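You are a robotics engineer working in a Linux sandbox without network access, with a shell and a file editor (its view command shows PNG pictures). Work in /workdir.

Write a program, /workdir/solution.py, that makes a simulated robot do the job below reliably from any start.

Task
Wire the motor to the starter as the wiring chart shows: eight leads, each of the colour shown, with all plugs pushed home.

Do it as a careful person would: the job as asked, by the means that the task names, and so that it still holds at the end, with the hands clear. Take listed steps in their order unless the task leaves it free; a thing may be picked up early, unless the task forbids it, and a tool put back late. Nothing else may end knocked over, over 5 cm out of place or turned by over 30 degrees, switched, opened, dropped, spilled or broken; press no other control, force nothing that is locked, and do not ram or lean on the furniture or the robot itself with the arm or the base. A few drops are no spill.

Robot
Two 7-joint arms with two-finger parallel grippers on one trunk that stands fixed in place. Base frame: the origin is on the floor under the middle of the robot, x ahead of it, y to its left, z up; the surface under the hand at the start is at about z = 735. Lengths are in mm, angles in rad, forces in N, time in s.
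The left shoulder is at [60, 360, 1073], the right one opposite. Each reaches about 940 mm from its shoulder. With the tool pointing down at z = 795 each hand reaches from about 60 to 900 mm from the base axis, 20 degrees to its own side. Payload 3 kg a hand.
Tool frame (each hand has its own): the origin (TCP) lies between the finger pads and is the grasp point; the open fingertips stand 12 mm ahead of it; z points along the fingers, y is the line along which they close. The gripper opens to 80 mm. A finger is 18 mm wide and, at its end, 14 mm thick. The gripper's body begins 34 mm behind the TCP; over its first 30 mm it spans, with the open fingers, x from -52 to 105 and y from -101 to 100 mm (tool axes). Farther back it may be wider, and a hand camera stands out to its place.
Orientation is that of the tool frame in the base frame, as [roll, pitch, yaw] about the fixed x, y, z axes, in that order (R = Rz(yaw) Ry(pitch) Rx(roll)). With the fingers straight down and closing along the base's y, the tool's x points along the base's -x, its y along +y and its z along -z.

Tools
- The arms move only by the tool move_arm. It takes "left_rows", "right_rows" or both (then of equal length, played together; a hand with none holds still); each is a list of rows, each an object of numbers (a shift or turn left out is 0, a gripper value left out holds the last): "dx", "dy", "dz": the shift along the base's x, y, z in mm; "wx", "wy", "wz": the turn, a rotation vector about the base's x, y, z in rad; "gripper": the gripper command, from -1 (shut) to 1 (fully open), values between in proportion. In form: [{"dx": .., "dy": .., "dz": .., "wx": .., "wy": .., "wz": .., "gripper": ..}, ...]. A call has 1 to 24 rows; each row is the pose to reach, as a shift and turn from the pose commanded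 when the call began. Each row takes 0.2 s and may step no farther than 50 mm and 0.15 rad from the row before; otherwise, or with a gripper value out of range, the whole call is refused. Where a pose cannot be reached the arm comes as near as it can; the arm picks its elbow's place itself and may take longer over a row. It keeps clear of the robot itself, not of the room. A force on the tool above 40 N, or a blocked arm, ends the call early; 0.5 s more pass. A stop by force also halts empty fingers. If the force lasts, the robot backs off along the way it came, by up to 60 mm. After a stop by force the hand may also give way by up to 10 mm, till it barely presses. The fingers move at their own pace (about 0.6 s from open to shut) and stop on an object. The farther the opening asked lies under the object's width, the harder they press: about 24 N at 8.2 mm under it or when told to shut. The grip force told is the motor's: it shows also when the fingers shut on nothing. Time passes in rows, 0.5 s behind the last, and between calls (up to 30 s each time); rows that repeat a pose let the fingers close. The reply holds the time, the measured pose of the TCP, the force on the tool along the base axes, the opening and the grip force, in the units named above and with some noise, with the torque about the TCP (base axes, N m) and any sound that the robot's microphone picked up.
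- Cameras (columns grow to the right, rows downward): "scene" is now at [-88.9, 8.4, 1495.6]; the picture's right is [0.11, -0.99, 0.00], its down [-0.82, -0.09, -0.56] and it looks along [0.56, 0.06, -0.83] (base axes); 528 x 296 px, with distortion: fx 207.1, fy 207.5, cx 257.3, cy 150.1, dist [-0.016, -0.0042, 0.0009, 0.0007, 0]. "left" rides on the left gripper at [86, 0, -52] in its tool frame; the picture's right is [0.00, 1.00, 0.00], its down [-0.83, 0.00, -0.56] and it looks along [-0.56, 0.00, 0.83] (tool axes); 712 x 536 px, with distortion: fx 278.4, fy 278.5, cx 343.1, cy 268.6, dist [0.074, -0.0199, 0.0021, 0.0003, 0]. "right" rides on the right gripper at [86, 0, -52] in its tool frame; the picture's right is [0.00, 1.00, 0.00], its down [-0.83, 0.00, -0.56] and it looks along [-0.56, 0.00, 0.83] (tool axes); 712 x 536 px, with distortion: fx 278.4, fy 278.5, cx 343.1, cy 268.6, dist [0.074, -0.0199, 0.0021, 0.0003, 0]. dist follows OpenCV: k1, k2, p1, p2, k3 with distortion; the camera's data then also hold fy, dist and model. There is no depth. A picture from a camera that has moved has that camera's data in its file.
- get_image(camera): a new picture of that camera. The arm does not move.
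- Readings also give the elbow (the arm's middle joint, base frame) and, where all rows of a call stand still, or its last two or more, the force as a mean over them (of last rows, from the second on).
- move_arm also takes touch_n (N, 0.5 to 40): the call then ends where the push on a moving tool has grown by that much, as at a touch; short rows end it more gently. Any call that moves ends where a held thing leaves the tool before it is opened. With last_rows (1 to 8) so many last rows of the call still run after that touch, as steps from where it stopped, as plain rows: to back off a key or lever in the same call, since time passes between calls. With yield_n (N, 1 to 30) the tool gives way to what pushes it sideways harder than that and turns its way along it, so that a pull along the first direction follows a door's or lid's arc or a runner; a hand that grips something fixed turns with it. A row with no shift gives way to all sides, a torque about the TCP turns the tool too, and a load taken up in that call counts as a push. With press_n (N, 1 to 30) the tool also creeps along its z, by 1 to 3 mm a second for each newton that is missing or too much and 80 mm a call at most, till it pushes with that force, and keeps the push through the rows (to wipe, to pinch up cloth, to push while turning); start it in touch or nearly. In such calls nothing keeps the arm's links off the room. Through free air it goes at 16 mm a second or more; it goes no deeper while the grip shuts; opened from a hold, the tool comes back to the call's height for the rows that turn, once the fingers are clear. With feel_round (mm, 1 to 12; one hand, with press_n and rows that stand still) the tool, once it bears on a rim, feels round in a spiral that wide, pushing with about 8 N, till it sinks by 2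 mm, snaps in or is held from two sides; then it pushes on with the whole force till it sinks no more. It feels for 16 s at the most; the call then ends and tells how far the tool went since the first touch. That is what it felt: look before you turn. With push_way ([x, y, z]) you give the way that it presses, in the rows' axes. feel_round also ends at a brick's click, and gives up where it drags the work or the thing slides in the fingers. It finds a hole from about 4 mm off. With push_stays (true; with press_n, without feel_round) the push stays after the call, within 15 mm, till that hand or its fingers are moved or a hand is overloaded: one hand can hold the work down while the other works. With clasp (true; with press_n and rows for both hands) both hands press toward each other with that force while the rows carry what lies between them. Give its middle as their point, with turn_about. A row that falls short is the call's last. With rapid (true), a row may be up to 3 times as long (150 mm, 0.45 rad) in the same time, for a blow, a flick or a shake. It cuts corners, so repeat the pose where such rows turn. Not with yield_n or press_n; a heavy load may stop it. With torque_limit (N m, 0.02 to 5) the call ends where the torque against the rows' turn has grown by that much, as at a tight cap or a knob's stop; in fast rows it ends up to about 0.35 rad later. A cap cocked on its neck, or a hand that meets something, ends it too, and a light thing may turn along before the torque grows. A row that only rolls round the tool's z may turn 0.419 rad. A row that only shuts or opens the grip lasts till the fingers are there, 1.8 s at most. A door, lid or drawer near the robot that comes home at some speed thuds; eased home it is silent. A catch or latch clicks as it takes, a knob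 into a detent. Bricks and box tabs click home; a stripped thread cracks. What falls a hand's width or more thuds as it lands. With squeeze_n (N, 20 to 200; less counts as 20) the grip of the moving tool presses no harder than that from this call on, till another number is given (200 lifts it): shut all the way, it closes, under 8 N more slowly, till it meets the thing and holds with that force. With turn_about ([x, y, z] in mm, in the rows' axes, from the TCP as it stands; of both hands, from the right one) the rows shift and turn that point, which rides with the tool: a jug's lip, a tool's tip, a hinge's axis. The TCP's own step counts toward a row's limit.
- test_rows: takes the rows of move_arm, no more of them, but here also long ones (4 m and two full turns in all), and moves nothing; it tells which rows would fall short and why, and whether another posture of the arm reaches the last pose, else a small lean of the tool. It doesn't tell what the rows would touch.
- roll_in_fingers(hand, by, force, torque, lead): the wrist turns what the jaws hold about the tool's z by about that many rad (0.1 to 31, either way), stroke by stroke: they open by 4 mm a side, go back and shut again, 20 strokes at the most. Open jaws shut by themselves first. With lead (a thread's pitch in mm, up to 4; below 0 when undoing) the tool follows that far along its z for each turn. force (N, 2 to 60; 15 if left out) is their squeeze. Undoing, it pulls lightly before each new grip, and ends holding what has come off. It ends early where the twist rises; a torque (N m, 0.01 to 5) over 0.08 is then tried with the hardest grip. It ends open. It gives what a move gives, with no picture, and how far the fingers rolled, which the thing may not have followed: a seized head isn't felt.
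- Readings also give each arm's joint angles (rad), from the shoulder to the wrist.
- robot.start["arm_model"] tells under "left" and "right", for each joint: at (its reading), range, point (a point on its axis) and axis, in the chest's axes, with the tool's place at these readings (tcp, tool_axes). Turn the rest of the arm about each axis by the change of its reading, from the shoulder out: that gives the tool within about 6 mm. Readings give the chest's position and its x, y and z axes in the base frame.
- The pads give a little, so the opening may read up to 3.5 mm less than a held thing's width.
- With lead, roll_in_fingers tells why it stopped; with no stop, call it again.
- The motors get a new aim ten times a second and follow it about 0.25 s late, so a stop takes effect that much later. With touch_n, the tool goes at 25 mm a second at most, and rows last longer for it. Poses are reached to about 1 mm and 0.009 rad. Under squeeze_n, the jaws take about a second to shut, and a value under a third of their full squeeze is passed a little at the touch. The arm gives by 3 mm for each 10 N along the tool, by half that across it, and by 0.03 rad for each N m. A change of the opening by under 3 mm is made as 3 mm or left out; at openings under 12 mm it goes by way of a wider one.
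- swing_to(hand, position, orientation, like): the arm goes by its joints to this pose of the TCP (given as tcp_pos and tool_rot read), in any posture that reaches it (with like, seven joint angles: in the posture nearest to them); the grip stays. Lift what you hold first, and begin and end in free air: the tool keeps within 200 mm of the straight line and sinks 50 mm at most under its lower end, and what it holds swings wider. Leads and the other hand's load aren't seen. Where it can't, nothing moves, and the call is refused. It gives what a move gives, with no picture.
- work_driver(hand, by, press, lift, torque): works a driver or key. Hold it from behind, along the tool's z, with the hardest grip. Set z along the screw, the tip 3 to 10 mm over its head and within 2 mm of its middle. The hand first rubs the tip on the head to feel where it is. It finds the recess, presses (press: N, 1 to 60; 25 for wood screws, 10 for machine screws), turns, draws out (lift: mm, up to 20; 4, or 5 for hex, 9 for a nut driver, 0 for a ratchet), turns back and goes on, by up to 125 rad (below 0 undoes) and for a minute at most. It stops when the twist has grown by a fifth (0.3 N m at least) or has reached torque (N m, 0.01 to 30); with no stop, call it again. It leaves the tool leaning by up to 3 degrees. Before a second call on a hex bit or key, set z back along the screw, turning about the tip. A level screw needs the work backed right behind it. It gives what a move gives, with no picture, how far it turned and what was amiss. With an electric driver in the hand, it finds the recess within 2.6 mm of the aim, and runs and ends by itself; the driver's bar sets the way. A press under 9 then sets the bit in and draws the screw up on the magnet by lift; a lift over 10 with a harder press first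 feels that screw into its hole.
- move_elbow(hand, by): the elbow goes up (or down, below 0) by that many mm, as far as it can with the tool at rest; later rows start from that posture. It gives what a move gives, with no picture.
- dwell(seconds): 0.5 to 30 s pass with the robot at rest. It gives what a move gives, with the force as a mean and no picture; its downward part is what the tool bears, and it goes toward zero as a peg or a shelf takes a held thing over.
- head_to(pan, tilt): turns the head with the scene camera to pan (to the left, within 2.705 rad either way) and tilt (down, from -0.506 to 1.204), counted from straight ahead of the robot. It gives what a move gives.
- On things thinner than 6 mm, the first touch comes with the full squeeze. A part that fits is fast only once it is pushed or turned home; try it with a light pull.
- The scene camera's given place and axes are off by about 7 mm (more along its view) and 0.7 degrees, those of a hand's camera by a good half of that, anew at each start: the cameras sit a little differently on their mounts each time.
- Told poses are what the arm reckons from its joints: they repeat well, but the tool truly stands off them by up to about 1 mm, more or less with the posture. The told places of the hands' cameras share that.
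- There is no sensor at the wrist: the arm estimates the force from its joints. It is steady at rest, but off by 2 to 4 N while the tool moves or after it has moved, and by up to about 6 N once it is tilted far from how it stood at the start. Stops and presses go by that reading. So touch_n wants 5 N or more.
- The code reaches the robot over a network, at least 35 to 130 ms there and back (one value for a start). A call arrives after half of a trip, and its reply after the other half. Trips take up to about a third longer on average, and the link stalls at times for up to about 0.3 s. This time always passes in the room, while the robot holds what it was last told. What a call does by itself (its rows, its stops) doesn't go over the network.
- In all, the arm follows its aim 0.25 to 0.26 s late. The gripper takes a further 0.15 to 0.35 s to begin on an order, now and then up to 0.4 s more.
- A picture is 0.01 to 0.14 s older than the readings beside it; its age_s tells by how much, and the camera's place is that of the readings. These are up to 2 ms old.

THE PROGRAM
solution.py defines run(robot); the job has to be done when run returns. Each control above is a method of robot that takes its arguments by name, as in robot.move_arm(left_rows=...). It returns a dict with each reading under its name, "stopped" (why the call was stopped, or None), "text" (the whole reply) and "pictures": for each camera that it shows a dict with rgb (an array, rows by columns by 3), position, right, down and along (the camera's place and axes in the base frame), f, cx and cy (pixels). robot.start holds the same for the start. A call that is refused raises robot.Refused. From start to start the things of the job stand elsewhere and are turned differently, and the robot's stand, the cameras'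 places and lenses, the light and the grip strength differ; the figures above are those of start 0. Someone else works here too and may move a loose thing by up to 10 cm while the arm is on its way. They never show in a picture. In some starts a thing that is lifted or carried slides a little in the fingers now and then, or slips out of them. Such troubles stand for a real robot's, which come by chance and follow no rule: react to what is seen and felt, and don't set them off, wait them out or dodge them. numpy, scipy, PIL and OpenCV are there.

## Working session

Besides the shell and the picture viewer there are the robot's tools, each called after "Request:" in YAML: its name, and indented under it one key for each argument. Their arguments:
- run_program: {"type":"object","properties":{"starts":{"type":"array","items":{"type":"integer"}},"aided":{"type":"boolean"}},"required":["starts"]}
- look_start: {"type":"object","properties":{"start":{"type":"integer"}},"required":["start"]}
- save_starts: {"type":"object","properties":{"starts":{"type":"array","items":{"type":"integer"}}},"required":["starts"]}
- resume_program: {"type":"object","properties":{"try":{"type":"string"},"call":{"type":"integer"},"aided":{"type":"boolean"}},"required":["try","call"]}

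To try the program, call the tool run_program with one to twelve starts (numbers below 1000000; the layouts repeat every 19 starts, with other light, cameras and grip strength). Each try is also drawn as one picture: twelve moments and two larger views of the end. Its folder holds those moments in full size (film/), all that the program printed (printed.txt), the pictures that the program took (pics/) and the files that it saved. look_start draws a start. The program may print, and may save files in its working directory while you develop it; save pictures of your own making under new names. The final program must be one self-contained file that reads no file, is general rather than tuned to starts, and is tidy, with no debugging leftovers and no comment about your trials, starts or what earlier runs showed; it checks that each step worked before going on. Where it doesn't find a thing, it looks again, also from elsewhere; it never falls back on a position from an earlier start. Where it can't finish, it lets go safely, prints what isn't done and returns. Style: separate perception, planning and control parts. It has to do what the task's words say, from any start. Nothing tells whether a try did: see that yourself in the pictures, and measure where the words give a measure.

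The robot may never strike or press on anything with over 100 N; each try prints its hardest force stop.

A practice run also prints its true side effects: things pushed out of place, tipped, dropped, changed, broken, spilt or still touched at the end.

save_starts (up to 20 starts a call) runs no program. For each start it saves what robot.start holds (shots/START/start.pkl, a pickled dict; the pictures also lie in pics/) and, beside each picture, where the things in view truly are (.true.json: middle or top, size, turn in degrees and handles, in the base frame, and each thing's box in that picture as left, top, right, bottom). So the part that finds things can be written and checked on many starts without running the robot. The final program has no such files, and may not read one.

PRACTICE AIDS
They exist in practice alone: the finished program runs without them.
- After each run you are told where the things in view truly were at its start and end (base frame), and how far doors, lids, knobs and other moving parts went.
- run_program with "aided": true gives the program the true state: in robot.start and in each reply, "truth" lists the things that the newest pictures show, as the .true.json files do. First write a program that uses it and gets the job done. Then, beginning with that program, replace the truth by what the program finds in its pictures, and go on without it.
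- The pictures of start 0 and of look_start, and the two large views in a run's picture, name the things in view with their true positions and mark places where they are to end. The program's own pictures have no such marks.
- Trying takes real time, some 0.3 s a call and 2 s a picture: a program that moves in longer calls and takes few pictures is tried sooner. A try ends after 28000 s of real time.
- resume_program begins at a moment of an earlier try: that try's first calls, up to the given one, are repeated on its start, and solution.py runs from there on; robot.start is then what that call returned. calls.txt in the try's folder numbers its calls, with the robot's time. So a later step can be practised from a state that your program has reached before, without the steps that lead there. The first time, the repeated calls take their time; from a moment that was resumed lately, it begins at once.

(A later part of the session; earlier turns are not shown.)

View /workdir/runs/021_start11/film.png

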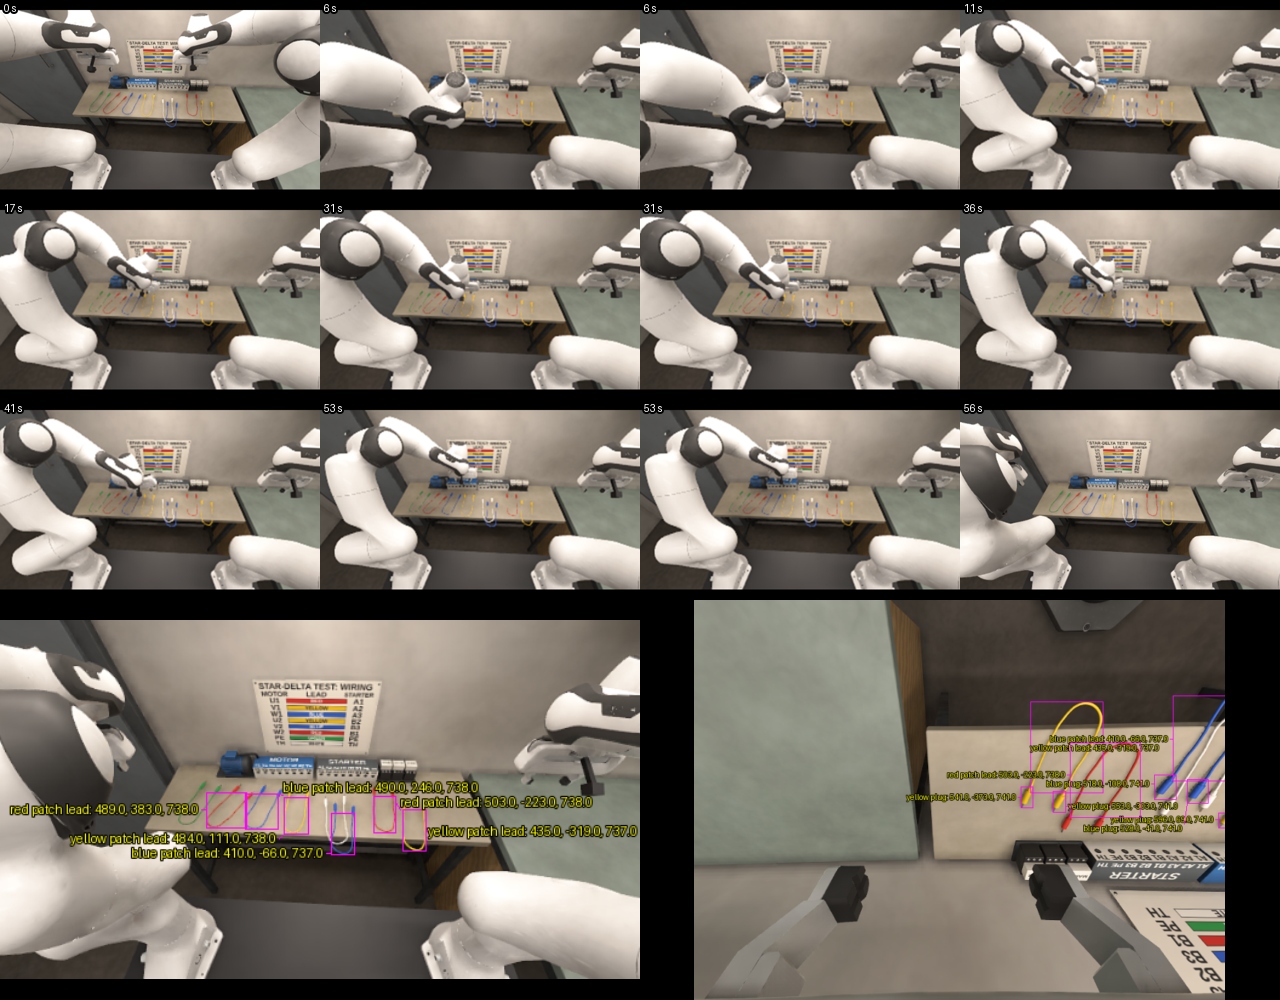

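```bash
cd /workdir && wc -l src/*.py && cat src/00_head.py src/10_view.py
```

```text
   57 src/00_head.py
  248 src/10_view.py
  235 src/20_leads.py
   55 src/30_chart.py
  263 src/40_plan.py
   95 src/50_arm.py
  200 src/60_skills.py
   32 src/70_rig.py
  191 src/80_job.py
 1376 total
"""Wires a motor to its starter with eight patch leads, as the chart on the wall shows.

Lengths are in mm. Unless a name says otherwise, places are given in the bench frame: its origin
lies on the table under the middle of the row of sockets, x runs into the sockets, y to the left
and z up. The leads therefore lie at negative x.
"""
from contextlib import suppress
from dataclasses import dataclass, field, replace
from itertools import permutations

import cv2
import numpy as np
from scipy import ndimage
from scipy.optimize import least_squares, linear_sum_assignment
from scipy.spatial.transform import Rotation

# ----------------------------------------------------------------------------- the equipment

TABLE_HEIGHT = 735.0
SOCKET_HEIGHT = 34.0
SOCKET_Y = np.array([232.0 - 30 * i for i in range(8)] + [-22.0 - 30 * i for i in range(8)])
SOCKETS = np.stack([np.zeros(16), SOCKET_Y, np.full(16, SOCKET_HEIGHT)], axis=1)
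RING_RADIUS = 6.5
LABELS = SOCKETS + [0.0, 0.0, 16.7]
LABEL_SIZE = np.array([28.0, 16.8])
CHART_DEPTH = 85.0                  # the chart hangs about this far behind the sockets

COLOURS = ("red", "yellow", "blue", "green", "white")
PLUG_RADIUS = 6.0
BODY_FRONT, BODY_REAR, BOOT_END, PIN_TIP = 14.2, -14.3, -24.5, 28.0     # along a plug, from its middle
CABLE_LENGTH = 370.0
HOME_DEPTH = PIN_TIP - BODY_FRONT
HOME_TOLERANCE = 2.2

FINGER_LENGTH = 12.0                # from the TCP to the fingertips
HAND_OUTLINE = np.array([(x, side * y, z) for side in (1, -1)      # the lowest corners of the gripper's body
                         for x, y, z in ((52, 45, 43), (31, 101, 34), (-115, 45, 34))])

X, Y, Z = np.eye(3)


def unit(v):
    return v / np.maximum(np.linalg.norm(v, axis=-1, keepdims=True), 1e-9)


def heading(yaw, pitch=0.0):
    """Unit vector that is turned by yaw to the left of x and raised by pitch."""
    return np.array([np.cos(yaw) * np.cos(pitch), np.sin(yaw) * np.cos(pitch), np.sin(pitch)])


def wrap(angle):
    return (angle + np.pi) % (2 * np.pi) - np.pi


def hand_axes(yaw=0.0, pitch=0.0, roll=0.0):
    """A hand's turn from fingers down and camera behind; it then holds a plug along heading(yaw, pitch)."""
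    return Rotation.from_euler("ZYX", [yaw, -pitch, roll])
# ----------------------------------------------------------------------------- perception: cameras

@dataclass
class Calibration:
    """How one arm sees the world: its camera's mounting error and where it finds the bench."""
    mount: np.ndarray = field(default_factory=lambda: np.zeros(6))
    bench: np.ndarray = field(default_factory=lambda: np.array([0.0, 0.0, TABLE_HEIGHT, 0.0]))
    gains: np.ndarray = field(default_factory=lambda: np.ones(3))

    @property
    def turn(self):
        return Rotation.from_rotvec([0, 0, self.bench[3]])

    def to_bench(self, point):
        return self.turn.apply(np.asarray(point, float) - self.bench[:3], inverse=True)

    def to_base(self, point):
        return self.turn.apply(np.asarray(point, float)) + self.bench[:3]


class View:
    """A picture with its camera placed in the bench frame."""

    def __init__(self, picture, calibration):
        told = np.array([picture["right"], picture["down"], picture["along"]], float)
        axes = Rotation.from_rotvec(calibration.mount[3:]).as_matrix().T @ told
        self.axes = axes @ calibration.turn.as_matrix()
        self.origin = calibration.to_bench(picture["position"] + calibration.mount[:3] @ told)
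        self.focal = np.array([picture["f"], picture.get("fy", picture["f"])], float)
        self.centre = np.array([picture["cx"], picture["cy"]], float)
        self.distortion = np.asarray(picture.get("dist", np.zeros(5)), float)
        self.picture = picture
        self.gains = calibration.gains
        self._layers = {}

    def project(self, points):
        """Pixel places of points; those out of the lens's field land far outside the picture."""
        q = (np.asarray(points) - self.origin) @ self.axes.T
        depth = np.maximum(q[..., 2], 1e-3)
        x, y = q[..., 0] / depth, q[..., 1] / depth
        r2 = np.minimum(x * x + y * y, 3.5)
        k1, k2, p1, p2, k3 = self.distortion
        radial = 1 + r2 * (k1 + r2 * (k2 + r2 * k3))
        x, y = np.clip(x, -3, 3), np.clip(y, -3, 3)
        u = x * radial + 2 * p1 * x * y + p2 * (r2 + 2 * x * x)
        v = y * radial + p1 * (r2 + 2 * y * y) + 2 * p2 * x * y
        return np.stack([u, v], axis=-1) * self.focal + self.centre

    def shows(self, points, margin=3):
        pixels = self.project(points)
        size = np.array(self.picture["rgb"].shape[1::-1])
        return np.all((pixels > margin) & (pixels < size - 1 - margin), axis=-1)

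    def shows_past_fingers(self, points):
        """Whether points lie in that part of the picture which the fingers never cover."""
        return self.shows(points) & (self.project(points)[..., 1] < self.centre[1] + 0.28 * self.focal[1])

    def layer(self, name):
        """The white-balanced picture ("rgb"), its brightness ("grey", "light") or one colour's strength."""
        if name not in self._layers:
            if name == "rgb":
                made = self.picture["rgb"].astype(np.float32) * self.gains.astype(np.float32)
            elif name == "grey":
                made = self.layer("rgb").mean(axis=2)
            elif name == "light":
                made = 6.0 * np.log(brightest(self.layer("rgb")) + 15)
            else:
                made = colour_strength(self.layer("rgb"), name)
            self._layers[name] = made
        return self._layers[name]

    def sample(self, name, pixels):
        return interpolate(self.layer(name), pixels, borderMode=cv2.BORDER_REPLICATE)

    def rectify(self, name, corner, right, down, size, step):
        """The layer as it lies on a plane, from corner on over size (width, height)."""
        return self.sample(name, self.project(plane_grid(corner, right, down, size, step)))


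def interpolate(image, pixels, **border):
    """The image's values at pixel places (column, row) of any shape."""
    grid = np.asarray(pixels, np.float32).reshape(-1, pixels.shape[-2], 2)
    values = cv2.remap(image.astype(np.float32, copy=False), grid, None, cv2.INTER_LINEAR, **border)
    return values.reshape(pixels.shape[:-1] + image.shape[2:])


def brightest(rgb):
    return np.maximum(np.maximum(rgb[..., 0], rgb[..., 1]), rgb[..., 2])


def dimmest(rgb):
    return np.minimum(np.minimum(rgb[..., 0], rgb[..., 1]), rgb[..., 2])


def colour_excess(rgb, colour):
    """How much more of a lead's colour a pixel has than grey; for white, how much light of all kinds."""
    red, green, blue = np.moveaxis(rgb, -1, 0)
    if colour == "red":
        return 1.6 * (red - 1.25 * green)
    if colour == "yellow":
        return 2.0 * (np.minimum(red, green) - blue)
    if colour == "blue":
        return 2.0 * (blue - np.maximum(red, green))
    if colour == "green":
        return 2.4 * (green - np.maximum(red, blue))
    return dimmest(rgb)


def colour_strength(rgb, colour):
    """A measure that is about 1 higher on a lead of this colour than on the table, in any light."""
    if colour == "white":
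        return 3.0 * np.log(dimmest(rgb) + 15)
    return np.maximum(colour_excess(rgb, colour), 0) / (brightest(rgb) + 20)


def plane_grid(corner, right, down, size, step):
    across, along = (np.arange(0, length + step / 2, step, dtype=np.float32) for length in size)
    return corner + across[None, :, None] * right + along[:, None, None] * down


def best_match(picture, template, least, mask=None):
    """The (column, row) at which the template fits into the picture, or None if it fits nowhere."""
    match = np.nan_to_num(cv2.matchTemplate(picture, template, cv2.TM_CCOEFF_NORMED, mask=mask), posinf=0, neginf=0)
    _, top, _, (column, row) = cv2.minMaxLoc(match)
    if top < least or not (0 < row < match.shape[0] - 1 and 0 < column < match.shape[1] - 1):
        return None
    before, _, after = np.array([match[row, column - 1:column + 2], match[row - 1:row + 2, column]]).T
    return [column, row] + 0.5 * (before - after) / np.minimum(before - 2 * top + after, -1e-9)


# ----------------------------------------------------------------------------- perception: sockets

def find_socket_row(view):
    """Rough place and turn of the row of sockets, as (x, y, z, yaw) in the view's frame."""
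    step, corner = 2.0, np.array([1000.0, 700.0, SOCKET_HEIGHT])
    grid = plane_grid(corner, -Y, -X, (1200, 700), step)
    grey = np.log(view.sample("grey", view.project(grid)) + 10)
    core = cv2.blur(grey, (4, 5))
    beside = np.minimum(np.roll(core, 6, axis=1), np.roll(core, -6, axis=1))
    darkness = np.clip(np.minimum(beside, np.roll(core, -12, axis=0)) - core, 0, 0.6)
    darkness *= view.shows(grid)
    padded = np.pad(darkness, 130)
    rows, columns = darkness.shape
    best = (0.0, None)
    for yaw in np.radians(np.arange(-20, 20.1, 1.0)):
        for scale in (0.96, 0.98, 1.0, 1.02, 1.04):
            total = np.zeros_like(darkness)
            for y in SOCKET_Y * scale / step:
                row, column = 130 + round(y * np.sin(yaw)), 130 - round(y * np.cos(yaw))
                total += padded[row:row + rows, column:column + columns]
            _, top, _, (column, row) = cv2.minMaxLoc(total)
            if top > best[0]:
                middle = view.origin + (grid[row, column] - view.origin) / scale
                best = (top, np.append(middle - SOCKET_HEIGHT * Z, yaw))
    return best[1] if best[0] > 4.0 else None


def measure_ring(view, socket, reach):
    """Where on the front plane the socket's black ring is seen, or None if it is hidden."""
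    step, half = 0.25, 8.5
    if not view.shows(SOCKETS[socket], margin=15):
        return None
    offsets = np.arange(-half, half + step / 2, step)
    radius = np.hypot(*np.meshgrid(offsets, offsets))
    template = np.clip((radius - RING_RADIUS) + 0.5, 0, 1).astype(np.float32)
    mask = ((radius > 3.8) & (radius < half)).astype(np.float32)
    span = half + reach
    patch = view.rectify("grey", SOCKETS[socket] + span * (Y + Z), -Y, -Z, (2 * span, 2 * span), step)
    found = best_match(patch, template, 0.86, mask)
    return None if found is None else SOCKETS[socket] - (found * step - reach) @ [Y, Z]


def calibrate(pictures, guess):
    """Fits camera mounting and bench pose to the rings in several pictures; None if that fails."""
    spread = np.array([6.0, 6, 6, 0.015, 0.015, 0.015])
    fitted = guess
    for reach in (13, 8, 4):
        seen = []
        for picture in pictures:
            view = View(picture, fitted)
            rings = {s: ring for s in range(16) if (ring := measure_ring(view, s, reach)) is not None}
            if rings:
                seen.append((picture, list(rings), view.project(np.array(list(rings.values())))))
        count = sum(len(sockets) for _, sockets, _ in seen)
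        if count < 8:
            return None

        def misfit(p):
            trial = Calibration(p[:6], p[6:])
            errors = [(View(picture, trial).project(SOCKETS[sockets]) - pixels).ravel()
                      for picture, sockets, pixels in seen]
            return np.concatenate(errors + [0.3 * p[:6] / spread, [0.1 * (p[8] - TABLE_HEIGHT)]])

        result = least_squares(misfit, np.append(fitted.mount, fitted.bench), loss="soft_l1",
                               f_scale=0.4, x_scale=np.append(spread, [5, 5, 5, 0.01]))
        fitted = Calibration(result.x[:6], result.x[6:], guess.gains)
    good = np.mean(np.abs(result.fun[:2 * count]) < 1.0) > 0.85 and count >= 5 * len(pictures)
    return fitted if good else None


def white_balance(view):
    """Channel gains that make the boxes' light grey front neutral."""
    front = view.rectify("rgb", np.array([0.0, 230, 22]), -Y, -Z, (460, 12), 2.0) / view.gains
    colour = np.median(front.reshape(-1, 3), axis=0)
    return colour.mean() / colour


class Box:
    """A terminal box. It stands loose and may slide under a push, so it is followed by its labels."""
    STEP = 0.4

    def __init__(self, sockets, view):
        self.sockets = list(sockets)
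        self.middle = SOCKETS[self.sockets].mean(axis=0)
        self.pose = np.zeros(3)
        self.labels = [self.label(view, socket) for socket in self.sockets]

    @property
    def yaw(self):
        return self.pose[2]

    def place(self, points, pose=None):
        """Where points of the box, given as they were at first, are now."""
        x, y, yaw = self.pose if pose is None else pose
        return self.middle + [x, y, 0] + Rotation.from_rotvec(yaw * Z).apply(points - self.middle)

    def label(self, view, socket, margin=0.0):
        size = LABEL_SIZE + 2 * margin
        corner = self.place(LABELS[socket] + size / 2 @ [Y, Z])
        return view.rectify("grey", corner, heading(self.yaw - np.pi / 2), -Z, size, self.STEP)

    def follow(self, view):
        """Takes the box's pose from a picture; tells whether enough labels were found for that."""
        for reach in (14.0, 2.8):
            sockets, pixels = [], []
            for socket, label in zip(self.sockets, self.labels):
                found = best_match(self.label(view, socket, reach), label, 0.85)
                if found is not None and view.shows(self.place(LABELS[socket]), margin=20):
                    sockets.append(socket)
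                    pixels.append(view.project(self.place(LABELS[socket] - (found * self.STEP - reach) @ [Y, Z])))
            if len(sockets) < 2:
                return False

            def misfit(pose):
                return np.append(view.project(self.place(LABELS[sockets], pose)) - pixels, 10 * (pose[2] - self.yaw))

            self.pose = least_squares(misfit, self.pose, loss="soft_l1", f_scale=0.4, x_scale=[1, 1, 0.01]).x
        return True
```

```bash
cd /workdir && cat src/20_leads.py
```

```text
# ----------------------------------------------------------------------------- perception: leads

@dataclass(eq=False)
class Plug:
    colour: str
    middle: np.ndarray
    yaw: float
    pitch: float = 0.0
    score: float = 1.0
    socket: int = None

    def at(self, along):
        return self.middle + along * heading(self.yaw, self.pitch)

    def moved(self, turn, shift):
        """The same plug after a turn about the origin and a shift."""
        x, y, z = turn.apply(heading(self.yaw, self.pitch))
        return Plug(self.colour, turn.apply(self.middle) + shift, np.arctan2(y, x), np.arcsin(z), self.score)


@dataclass(eq=False)
class Lead:
    """A cable's course on the table with its loose plugs; covered is the length under other leads."""
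    colour: str
    plugs: list
    course: np.ndarray
    covered: float


class TableMap:
    """The strength of each lead colour over a part of the table, as seen from above."""
    STEP = 1.5

    def __init__(self, views, x_range, y_range):
        self.corner = np.array([x_range[1], y_range[1], 5.0])
        self.grid = plane_grid(self.corner, -Y, -X, (y_range[1] - y_range[0], x_range[1] - x_range[0]), self.STEP)
        strengths, distances = zip(*map(self.measure, views))
        nearest = np.argmin(distances, axis=0)
        self.seen = np.isfinite(np.min(distances, axis=0))
        self.strength = {c: np.choose(nearest, [s[c] for s in strengths]) for c in COLOURS}
        self.anywhere = {c: np.max([s[c] for s in strengths], axis=0) for c in COLOURS}
        self.taken = np.max(list(self.strength.values()), axis=0)

    def measure(self, view):
        """Each colour's strength against its surroundings, and how far from the camera it was seen."""
        seen = view.shows_past_fingers(self.grid) & (self.grid[..., 0] < -6)
        rgb = view.sample("rgb", view.project(self.grid))
        ground = cv2.medianBlur(np.clip(rgb, 0, 255).astype(np.uint8), 35).astype(np.float32)
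        strength = {}
        for colour in COLOURS:
            behind = cv2.dilate(ground, np.ones((15, 15))) if colour == "white" else ground
            excess = np.maximum(colour_excess(rgb, colour) - colour_excess(behind, colour), 0)
            share = np.minimum(1.4 * excess / (cv2.dilate(excess, np.ones((5, 5))) + 1), 1)
            strength[colour] = np.clip(colour_strength(rgb, colour) - colour_strength(behind, colour), 0, 1) * share * seen
        strength["white"] *= np.clip(2 - 5.7 * (brightest(rgb) - dimmest(rgb)) / (brightest(rgb) + 20), 0, 1)
        return strength, np.where(seen, np.linalg.norm(self.grid - view.origin, axis=2), np.inf)

    def sample(self, layer, points, outside=0.0):
        cells = (self.corner[:2] - np.asarray(points)[..., :2]) / self.STEP
        return interpolate(layer, cells[..., ::-1], borderValue=outside)


@dataclass
class TableTop:
    """Where the table's front, left and right edges are."""
    front: float
    left: float
    right: float

    def bears(self, points, margin=0.0):
        x, y = points[..., 0], points[..., 1]
        return (x > self.front + margin) & (y < self.left - margin) & (y > self.right + margin)


def find_table_top(views):
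    """Finds the edges as the first sharp drop in brightness on the way out from the sockets."""
    def edge(start, outward, sideways, length):
        grid = plane_grid(start, outward, sideways, (length, 150), 2.0)
        view = min(views, key=lambda v: np.linalg.norm(v.origin - grid.mean(axis=(0, 1))))
        profile = np.median(np.log(view.sample("grey", view.project(grid)) + 10), axis=0)
        profile = ndimage.median_filter(profile, 21, mode="nearest")
        drop = profile[:-4] - profile[4:]
        return start + outward * 2.0 * (np.argmax(drop > 0.5 * drop.max()) + 3)

    return TableTop(np.median([edge(np.array([-150.0, y, 0]), -X, Y, 230)[0] for y in (-500, -220, 70, 350)]),
                    edge(np.array([-200.0, 420, 0]), Y, X, 300)[1], edge(np.array([-200.0, -420, 0]), -Y, X, 300)[1])


def patch(alongs, acrosses):
    """Points (along, across) on both sides of a plug's axis."""
    return np.array([(a, side * c) for a in alongs for c in acrosses for side in (1, -1)], np.float32)


def laid_out(points, middles, yaw):
    """Where points given as (along, across) lie for plugs with these middles."""
    return np.asarray(middles)[..., None, :2] + points @ np.array([heading(yaw)[:2], heading(yaw + np.pi / 2)[:2]])


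PLUG_PATTERN = ((1.0, patch(range(-11, 12, 4), (1.5, 4))),       # the body
                (0.3, patch((-16, -21, -27, -34), (0.7,))),      # boot and cable
                (-0.5, patch(range(-10, 14, 6), (9.5,))),        # free room beside the body,
                (-0.3, patch((19, 24), (1.5, 4.5))),             # ahead of it
                (-0.3, patch((-22, -28, -34), (6,))))            # and beside the boot


def find_plugs(table, top, colour, most):
    """The best matches, at most so many, for a loose plug of this colour."""
    strength = table.strength[colour]
    bulk = cv2.blur(strength, (7, 7)).ravel()
    likely = np.flatnonzero((bulk > 0.42) & top.bears(table.grid, -5).ravel())
    places = table.grid.reshape(-1, 3)[likely[np.argsort(-bulk[likely])[:2000]]]
    if not len(places):
        return []
    yaws = np.radians(np.arange(-180, 180, 7.5))
    scores = np.array([sum(weight * table.sample(strength, laid_out(points, places, yaw)).mean(axis=1)
                           for weight, points in PLUG_PATTERN) for yaw in yaws])
    best, turn = scores.max(axis=0), scores.argmax(axis=0)
    plugs = []
    while len(plugs) < most and best.max() > 0.6:
        k = best.argmax()
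        plugs.append(Plug(colour, np.append(places[k, :2], PLUG_RADIUS), yaws[turn[k]], score=best[k]))
        for along in (-22, -11, 0, 11):
            best[np.linalg.norm(places - plugs[-1].at(along), axis=1) < 9] = 0
    return plugs


PLUG_OUTLINE = np.array(                                          # along, radius, angle from the side
    [(s, PLUG_RADIUS, a) for s in np.linspace(-11, 11, 7) for a in (0, 180)]
    + [(s, r, a) for s, r in ((-18.6, 4.0), (-21, 3.6), (-23.4, 3.2)) for a in (0, 180)]
    + [(BODY_FRONT, PLUG_RADIUS, a) for a in range(30, 151, 15)]
    + [(BODY_REAR, PLUG_RADIUS, a) for a in (-20, -32, -44, -136, -148, -160)])
PLUG_RIM = np.array([(BODY_REAR + 0.3, PLUG_RADIUS, a) for a in range(40, 141, 10)])


def edge_contrast(view, layer, outline, poses, margin):
    """How well the outlines of plugs at poses (x, y, z, yaw, pitch), seen from behind, lie on edges."""
    axes = heading(poses[:, 3], poses[:, 4]).T
    sides = unit(np.cross(axes, view.origin - poses[:, :3]))
    along, radius, angle = outline.T[:, :, None]
    outward = np.cos(np.radians(angle)) * sides[:, None] + np.sin(np.radians(angle)) * np.cross(sides, axes)[:, None]
    middles = poses[:, None, :3] + along * axes[:, None]
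    inner, outer = (view.sample(layer, view.project(middles + (radius + k) * outward)) for k in (-margin, margin))
    return np.tanh((inner - outer) / 0.6).mean(axis=1)


def fit_plug(views, guess, spread, rim_weight=0.0):
    """Refines a plug's pose on its outline; spread (x, y, z, yaw, pitch) tells how far it may be off."""
    generator = np.random.default_rng(0)
    prior = np.append(guess.middle, [guess.yaw, guess.pitch])
    elite = prior + spread * generator.standard_normal((400, 5))
    for margin in (2.0, 1.6, 1.2, 0.9, 0.7, 0.6, 0.6, 0.6, 0.6):
        deviations = elite - elite.mean(axis=0)
        poses = elite.mean(axis=0) + 1.3 * generator.standard_normal((500, len(elite))) @ deviations / len(elite) ** 0.5
        contrast = np.mean([edge_contrast(view, guess.colour, PLUG_OUTLINE, poses, margin) for view in views], axis=0)
        if rim_weight:
            contrast += rim_weight * edge_contrast(views[0], "light", PLUG_RIM, poses, margin)
        elite = poses[np.argsort(0.01 * np.sum(((poses - prior) / spread) ** 2, axis=1) - contrast)[:40]]
    pose = elite.mean(axis=0)
    return Plug(guess.colour, pose[:3], pose[3], pose[4], score=contrast.max())


def fit_held_plug(view, guess):
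    """A held plug's pose; it counts as sitting as it was gripped unless it has clearly slid or tipped."""
    slid = max((fit_plug([view], replace(guess, pitch=guess.pitch + tip), np.array([3, 2, 2, 0.015, 0.08]), 0.3)
                for tip in (-0.1, 0.0, 0.1)), key=lambda plug: plug.score)
    if abs(slid.pitch - guess.pitch) > 0.045 or np.ptp(view.project([guess.middle, slid.middle])[:, 1]) > 4:
        return slid
    return fit_plug([view], guess, np.array([1, 2, 0.7, 0.015, 0.02]), 0.3)


def fit_lying_plug(views, guess):
    """A loose plug's pose; it counts as lying flat unless the pictures clearly show otherwise."""
    raised = fit_plug(views, guess, np.array([4, 3, 2.5, 0.1, 0.1]))
    if raised.middle[2] > PLUG_RADIUS + 1.6 or abs(raised.pitch) > 0.05:
        return raised
    flat = Plug(guess.colour, np.append(raised.middle[:2], PLUG_RADIUS), raised.yaw)
    return fit_plug(views, flat, np.array([2, 2, 1e-3, 0.05, 1e-4]))


def fit_seated_plug(view, colour, box, socket):
    """The plug in a socket, measured along the socket's axis."""
    guess = Plug(colour, box.place(SOCKETS[socket] - (BODY_FRONT + 2) * X), box.yaw)
    return fit_plug([view], guess, np.array([4, 0.5, 0.3, 0.015, 0.015]))


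def trace_cable(table, plug):
    """Follows the cable from a plug's boot over its length, by a beam search that shuns sharp bends."""
    step, width = 4.0, 250
    own = np.maximum(table.strength[plug.colour], 0.75 * table.anywhere[plug.colour])
    reward = np.where(table.seen, np.maximum(own, 0.3 * table.taken), 0.3).astype(np.float32)
    bends = np.radians([0, 4, -4, 9, -9, 16, -16, 26, -26])
    yaws, scores = plug.yaw + np.pi + np.radians([-8.0, 0, 8]), np.zeros(3)
    courses = np.tile(plug.at(BOOT_END)[:2], (3, 1, 1))
    for _ in range(int((CABLE_LENGTH - 10) / step)):
        turned = (yaws[:, None] + bends).ravel()
        points = np.repeat(courses[:, -1], len(bends), axis=0) + step * np.stack([np.cos(turned), np.sin(turned)], 1)
        totals = (scores[:, None] - 3.0 * bends ** 2).ravel() + table.sample(reward, points, outside=0.3)
        order = np.argsort(-totals)
        cells = np.round(np.column_stack([points / 1.5, turned / 0.12])[order]) @ [1e7, 1e3, 1]
        kept = order[np.sort(np.unique(cells, return_index=True)[1])[:width]]
        courses = np.concatenate([courses[kept // len(bends)], points[kept, None]], axis=1)
        yaws, scores = turned[kept], totals[kept]
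    return courses[0]


def covered_length(table, colour, course):
    """How much of a cable lies under leads of other colours."""
    parts = np.linspace(0, 1, 4, endpoint=False)[:, None]
    steps = np.diff(course, axis=0)
    points = (course[:-1, None] + parts * steps[:, None]).reshape(-1, 2)
    normals = np.repeat(unit(steps) @ [[0, 1], [-1, 0]], len(parts), axis=0)
    own = np.max([table.sample(table.strength[colour], points + k * normals) for k in (-1.5, 0, 1.5)], axis=0)
    others = np.max([table.sample(table.strength[c], points) for c in COLOURS if c != colour], axis=0)
    return float(np.sum((others > own + 0.2) & (own < 0.4)))


def find_leads(table, top, colour, empty, plugged):
    """The loose and the half-wired leads of a colour, given its empty and its plugged sockets."""
    def seated(plug):
        return any(plug.middle[0] > -60 and abs(plug.middle[1] - SOCKET_Y[socket]) < 25 for socket in plugged)

    plugs = [plug for plug in find_plugs(table, top, colour, len(empty | plugged)) if not seated(plug)][:len(empty)]
    courses = {plug: trace_cable(table, plug) for plug in plugs}

    def miss(a, b):
        tail = np.array([b.at(along)[:2] for along in np.arange(-70, 0, 4.0)])
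        return np.linalg.norm(tail - courses[a][-1], axis=1).min()

    groups = []
    for a, b in sorted(permutations(plugs, 2), key=lambda pair: miss(*pair) + 0.2 * miss(*pair[::-1])):
        if miss(a, b) < 25 and a in plugs and b in plugs:
            groups.append([a, b])
            plugs = [plug for plug in plugs if plug not in (a, b)]
    return [Lead(colour, group, courses[group[0]], covered_length(table, colour, courses[group[0]]))
            for group in groups + [[plug] for plug in plugs]]
```

```bash
cd /workdir && cat src/30_chart.py src/40_plan.py
```

```text
# ----------------------------------------------------------------------------- perception: the chart

@dataclass(frozen=True)
class Wire:
    """One row of the chart: a lead's colour and the numbers of its two sockets."""
    colour: str
    motor: int
    starter: int


def ink(grey):
    """How much darker each pixel is than the ground that it is printed on."""
    return 1 - grey / (cv2.morphologyEx(grey, cv2.MORPH_CLOSE, np.ones((21, 21))) + 1)


def word_shape(darkness):
    """A word cut to its extent and brought to a standard size, as a unit vector."""
    rows, columns = np.nonzero(darkness > 0.55 * darkness.max())
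    word = darkness[rows.min():rows.max() + 1, columns.min():columns.max() + 1]
    word = cv2.GaussianBlur(cv2.resize(word, (36, 20), interpolation=cv2.INTER_AREA), (0, 0), 1.0)
    return unit((word - word.mean()).ravel())


def name_sockets(words, box):
    """The socket whose label each word is, or None unless all of them match well."""
    likeness = np.array([word_shape(word) for word in words]) @ np.array([word_shape(ink(l)) for l in box.labels]).T
    rows, columns = linear_sum_assignment(-likeness)
    note("likeness", likeness[rows, columns].round(2).tolist(), np.sort(likeness, axis=1)[:, -2].round(2).tolist())  #DEV
    return [box.sockets[k] for k in columns] if likeness[rows, columns].min() > 0.65 else None


def lead_colour(rgb):
    strengths = {colour: colour_strength(rgb, colour) for colour in COLOURS if colour != "white"}
    return max(strengths, key=strengths.get) if max(strengths.values()) > 0.35 else "white"


def read_chart(view, motor, starter):
    """The wires that the chart lists, or None. Each row has a coloured bar between two sockets' names."""
    rgb = view.rectify("rgb", np.array([CHART_DEPTH, 300, 400]), -Y, -Z, (600, 310), 0.5)
    painted = np.max([colour_strength(rgb, colour) for colour in COLOURS if colour != "white"], axis=0) > 0.4
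    bars = np.flatnonzero(painted.mean(axis=0) > 0.15)
    if len(bars) < 200 or bars[0] < 150 or bars[-1] > rgb.shape[1] - 150:
        return None
    darkness = ink(rgb.mean(axis=2))
    left, right = darkness[:, bars[0] - 150:bars[0] - 16], darkness[:, bars[-1] + 16:bars[-1] + 150]
    lines = [line for line, in ndimage.find_objects(ndimage.label(left.max(axis=1) > 0.35)[0])]
    rows = [slice(max(line.start - 6, 0), line.stop + 6) for line in lines if 24 < line.stop - line.start < 56]
    rows = rows[-len(motor.sockets):]
    if len(rows) != len(motor.sockets):
        return None
    ends = name_sockets([left[row] for row in rows], motor), name_sockets([right[row] for row in rows], starter)
    if None in ends:
        return None
    colours = [lead_colour(np.median(rgb[row, bars[0] + 10:bars[0] + 60][12:-12], axis=(0, 1))) for row in rows]
    return [Wire(*row) for row in zip(colours, *ends)]
# ----------------------------------------------------------------------------- planning

HANG_HEIGHT = 450.0                 # a lead held by one end at this height hangs free of the table
MOST_NOD = 0.13                     # bent forward farther than this, the gripper would touch the boxes
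FINGER_ROOM = patch(np.arange(-10, 11, 2.0), np.arange(10.5, 26, 1.5))


@dataclass(eq=False)
class Reach:
    """Where an arm gets to with its fingers down, or tilted so that its wrist is nearer to the shoulder."""
    side: int
    shoulder: np.ndarray
    HAND_LENGTH, NEAREST, FARTHEST = 230.0, 272.0, 798.0
    TILTS = np.radians(np.arange(0, 41, 5))

    def wrist(self, point, tilt=0.0):
        """The wrist's place as seen from the shoulder."""
        offset = point - self.shoulder
        return offset + self.HAND_LENGTH * (np.cos(tilt) * Z - np.sin(tilt) * unit(offset * (X + Y)))

    def strain(self, point, yaw=0.0, tilt=0.0):
        """0 for a pose well within reach, growing toward the limits, infinite beyond them."""
        wrist = self.wrist(point, tilt)
        distance, bearing = np.linalg.norm(wrist), np.arctan2(wrist[1], wrist[0])
        across_chest = -self.side * bearing > np.radians(65 if wrist[2] > 100 else 55)
        if not self.NEAREST < distance < self.FARTHEST or across_chest or abs(yaw - bearing) > np.radians(143):
            return np.inf
        return max(0.0, (distance - 640) / 160, (315 - distance) / 45) + tilt

    def least_tilt(self, point):
        distances = np.linalg.norm(self.wrist(point, self.TILTS[:, None]), axis=1)
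        return self.TILTS[min(np.sum(distances > self.FARTHEST - 20), len(self.TILTS) - 1)]

    def route_strain(self, route):
        """The strain of a route through the air that ends with the fingers down."""
        return max(self.strain(route[-1]), *(self.strain(point, tilt=self.least_tilt(point)) for point in route))

    def pose_at(self, point):
        return point, Rotation.from_rotvec(self.least_tilt(point) * unit(np.cross(point - self.shoulder, Z)))

    def within(self, point):
        """The place nearest to a point, and at its height, that the arm gets to with its fingers down."""
        wrist = self.wrist(point)
        limits = np.sqrt(np.maximum(np.array([self.NEAREST + 8, self.FARTHEST]) ** 2 - wrist[2] ** 2, 0))
        out = np.linalg.norm(wrist[:2])
        return point + wrist * (X + Y) * (np.clip(out, *limits) / out - 1)


@dataclass
class Grip:
    """Where the fingers close, and how the hand is turned and leans back."""
    place: np.ndarray
    yaw: float
    lean: float = 0.0
    cost: float = 0.0

    @property
    def axes(self):
        return hand_axes(self.yaw, self.lean)

    def clears_boxes(self):
        return (self.place + self.axes.apply(HAND_OUTLINE))[:, 0].max() < -1.5


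@dataclass
class Step:
    """A hand takes a plug (with none: a cable) to a socket or, with no socket, to a spot on the table.

    With a route, it lifts the whole lead up to far_end and lays it down along that route on its way.
    """
    cost: float
    side: int
    plug: Plug
    grip: Grip
    socket: int = None
    route: list = field(default_factory=list)
    far_end: np.ndarray = None


GRIP_CHOICES = sorted((0.1 * (back - 3) + 2 * abs(turn) + 2 * lean, back, turn, lean) for back in range(3, 10)
                      for turn in np.radians(np.arange(-26, 27, 2)) for lean in np.radians([0, 8]))


def plan_grip(plug, reach):
    """The grip nearest to a plug's middle and direction that the arm can take, or None."""
    for cost, back, turn, lean in GRIP_CHOICES:
        grip = Grip(plug.at(-back), wrap(plug.yaw + turn), lean)
        grip.cost = cost + reach.strain(grip.place, grip.yaw)
        if np.isfinite(grip.cost) and grip.clears_boxes():
            return grip
    return None


def holding_pose(held, tip, yaw):
    """The hand's pose that holds a plug level, in this direction, with its pin's tip at this place."""
    axes = hand_axes(yaw) * hand_axes(held.yaw, min(held.pitch, MOST_NOD)).inv()
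    return tip - axes.apply(held.at(PIN_TIP)), axes


def crowding(table, grip):
    """The share of the fingers' room that other things take up."""
    return float(np.mean(table.sample(table.taken, laid_out(FINGER_ROOM, grip.place, grip.yaw)) > 0.5))


def clearest_entry(table, plug, grip):
    """The shift along the cable to where the fingers have most room to come down behind a plug."""
    return min((-back * heading(plug.yaw) for back in (20, 30, 40, 50)),
               key=lambda shift: crowding(table, replace(grip, place=grip.place + shift)))


def handedness(lead, plug):
    """1 if the cable curves off to the plug's right, so that it is the lead's left plug; else -1."""
    return 1 if (lead.course.mean(axis=0) - plug.middle[:2]) @ heading(plug.yaw + np.pi / 2)[:2] < 0 else -1


def far_end(lead, grip):
    return max(lead.course[[0, -1]], key=lambda end: np.linalg.norm(end - grip.place[:2]))


def landing(socket):
    """Where a half-wired lead's other plug is laid: before its socket, beyond the loops of wired leads."""
    return np.array([-200.0, 0.85 * SOCKET_Y[socket], 0.0])


def wiring_route(socket, other):
    """Brings the held plug to its socket and leaves the hanging one at the other socket's landing."""
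    y, way = SOCKET_Y[socket], np.sign(SOCKET_Y[other] - SOCKET_Y[socket])
    return [np.array(p) for p in ((-152.0, y + way * 205, HANG_HEIGHT), (-152, y + way * 195, 385),
                                  (-155, y + way * 60, 250), (-80, y, 140))]


def parking_route(y, hand, x=-85.0):
    """Lays the lead out as a U that opens toward the wall, with the held plug at (x, y)."""
    return [np.array(p) for p in ((-30.0, y - hand * 72, HANG_HEIGHT), (-35, y - hand * 72, 385),
                                  (-150, y - hand * 50, 230), (-125, y, 110), (x, y, 40))]


def lies_before(lead, wire):
    """Whether a lead lies where the wire's loop will come."""
    y = np.append(lead.course[:, 1], [plug.middle[1] for plug in lead.plugs])
    return np.any((y < SOCKET_Y[wire.motor] + 40) & (y > SOCKET_Y[wire.starter] - 40))


def cheapest(steps):
    return min((step for step in steps if np.isfinite(step.cost)), key=lambda step: step.cost, default=None)


class Planner:
    """Chooses the next step from what lies on the table.

    A wired lead loops over the table in front of its sockets, so leads that lie there are first
    put aside. Leads are taken from the top, and each is finished before the next is begun.
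    """

    def __init__(self, wires, reaches, top):
        self.wires, self.reaches, self.top = wires, reaches, top
        self.colours = {socket: wire.colour for wire in wires for socket in (wire.motor, wire.starter)}
        self.plugged = set()
        self.failures = []

    def open_sockets(self, wire):
        return [socket for socket in (wire.motor, wire.starter) if socket not in self.plugged]

    def sockets_for(self, colour):
        """The open and the plugged sockets that take this colour."""
        sockets = {socket for socket, wanted in self.colours.items() if wanted == colour}
        return sockets - self.plugged, sockets & self.plugged

    def seated_plug(self, socket):
        return Plug(self.colours[socket], SOCKETS[socket] - BODY_FRONT * X, 0.0, socket=socket)

    def nearest_side(self, socket):
        return min(self.reaches, key=lambda reach: np.linalg.norm(reach.wrist(SOCKETS[socket]))).side

    def reseating_step(self, socket):
        """The step that pulls a plug out and pushes it in again."""
        return Step(0.0, self.nearest_side(socket), self.seated_plug(socket), Grip(landing(socket), 0.0), socket)

    def grip_cost(self, table, lead, grip, side):
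        failed = sum(4 if step.side == side else 2.5 for step in self.failures
                     if np.linalg.norm(step.grip.place - grip.place) < 20)
        return grip.cost + min(30 * crowding(table, grip), 2.0) + failed + 8 * (lead.covered > 1) + 0.05 * lead.covered

    def plug_grips(self, table, lead):
        for plug in lead.plugs:
            for reach in self.reaches:
                if grip := plan_grip(plug, reach):
                    yield self.grip_cost(table, lead, grip, reach.side) + 3 * max(0.0, 1 - plug.score), plug, grip, reach

    def finishing_steps(self, table, leads, wire):
        """Steps that plug in the second end of a half-wired lead."""
        socket, = self.open_sockets(wire)
        outlet = SOCKETS[wire.motor + wire.starter - socket, :2] - [20, 0]
        for lead in leads:
            if lead.colour == wire.colour and len(lead.plugs) == 1 \
                    and np.linalg.norm(lead.course[40:] - outlet, axis=1).min() < 45:
                for cost, plug, grip, reach in self.plug_grips(table, replace(lead, covered=0.0)):
                    yield Step(cost + reach.strain(SOCKETS[socket] - 15 * X), reach.side, plug, grip, socket)

    def relaying_steps(self, wire):
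        """Steps that pull out a half-wired lead's first plug and lay the lead anew."""
        other, = self.open_sockets(wire)
        socket = wire.motor + wire.starter - other
        plug = self.seated_plug(socket)
        for reach in self.reaches:
            for first, second in ((socket, other), (other, socket)):
                cost = 8 + reach.strain(plug.middle) + self.wiring_strain(reach, first, second) + 0.5 * (first == socket)
                yield Step(cost, reach.side, plug, Grip(plug.middle, 0.0), first, wiring_route(first, second), landing(other))

    def wiring_strain(self, reach, socket, other):
        """How hard it is for one arm to begin a wire at this socket, and for either to finish it."""
        finish = min(max(r.strain(landing(other)), r.strain(SOCKETS[other] - 15 * X)) for r in self.reaches)
        return reach.route_strain(wiring_route(socket, other) + [SOCKETS[socket] - 15 * X]) + min(finish, 3.0)

    def starting_steps(self, table, lead, wire):
        for cost, plug, grip, reach in self.plug_grips(table, lead):
            for socket, other, hand in ((wire.motor, wire.starter, 1), (wire.starter, wire.motor, -1)):
                total = cost + self.wiring_strain(reach, socket, other) + 1.5 * (hand != handedness(lead, plug))
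                yield Step(total, reach.side, plug, grip, socket, wiring_route(socket, other), far_end(lead, grip))

    def parking_steps(self, table, lead, others):
        for cost, plug, grip, reach in self.plug_grips(table, lead):
            hand = handedness(lead, plug)
            edge = self.top.left if reach.side > 0 else -self.top.right
            for middle in reach.side * np.arange(edge - (85 if hand == reach.side else 115), 325, -10):
                route = parking_route(middle + 36 * hand, hand)
                overlap = sum((1 + 3 * (other.colour == lead.colour)) * np.mean(np.abs(other.course[:, 1] - middle) < 65)
                              for other in others)
                room = min(30 * crowding(table, Grip(route[-1], 0.0)), 2.0)
                total = cost + reach.route_strain(route) + overlap + room - abs(middle) / 1000
                yield Step(total, reach.side, plug, grip, None, route, far_end(lead, grip))

    def freeing_steps(self, table, lead):
        """Steps that take a lead by its cable and lay it aside, for when its plugs cannot be had."""
        for k in range(2, 60, 2):
            x, y = lead.course[k - 2] - lead.course[k + 2]
            grip = Grip(np.append(lead.course[k], 4.0), np.arctan2(y, x), cost=12 + 0.1 * k)
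            if grip.clears_boxes() and self.top.bears(grip.place, 10):
                for reach in self.reaches:
                    cost = self.grip_cost(table, lead, grip, reach.side) + reach.strain(grip.place, grip.yaw)
                    route = parking_route(reach.side * 450.0, reach.side, -140.0)
                    yield Step(cost, reach.side, None, grip, None, route, far_end(lead, grip))

    def clearing_step(self, table, lead, leads):
        others = [other for other in leads if other is not lead]
        return cheapest([*self.parking_steps(table, lead, others), *self.freeing_steps(table, lead)])

    def next_step(self, table, leads, last_resort):
        """The cheapest step that brings the job on, or None. As a last resort, work may be undone."""
        for wire in self.wires:
            if len(self.open_sockets(wire)) == 1:
                steps = list(self.finishing_steps(table, leads, wire))
                return cheapest(steps + list(self.relaying_steps(wire)) if steps or last_resort else steps)
        clearing = {lead: self.clearing_step(table, lead, leads) for lead in leads}
        choices = []
        for wire in filter(self.open_sockets, self.wires):
            for lead in (lead for lead in leads if lead.colour == wire.colour):
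                in_way = [other for other in leads if other is not lead and lies_before(other, wire)]
                choices += [replace(step, cost=step.cost + 3 + 2 * len(in_way))
                            for step in map(clearing.get, in_way or [lead]) if step and (in_way or not step.plug)]
                if not in_way:
                    choices += self.starting_steps(table, lead, wire)
        return cheapest(choices)
```

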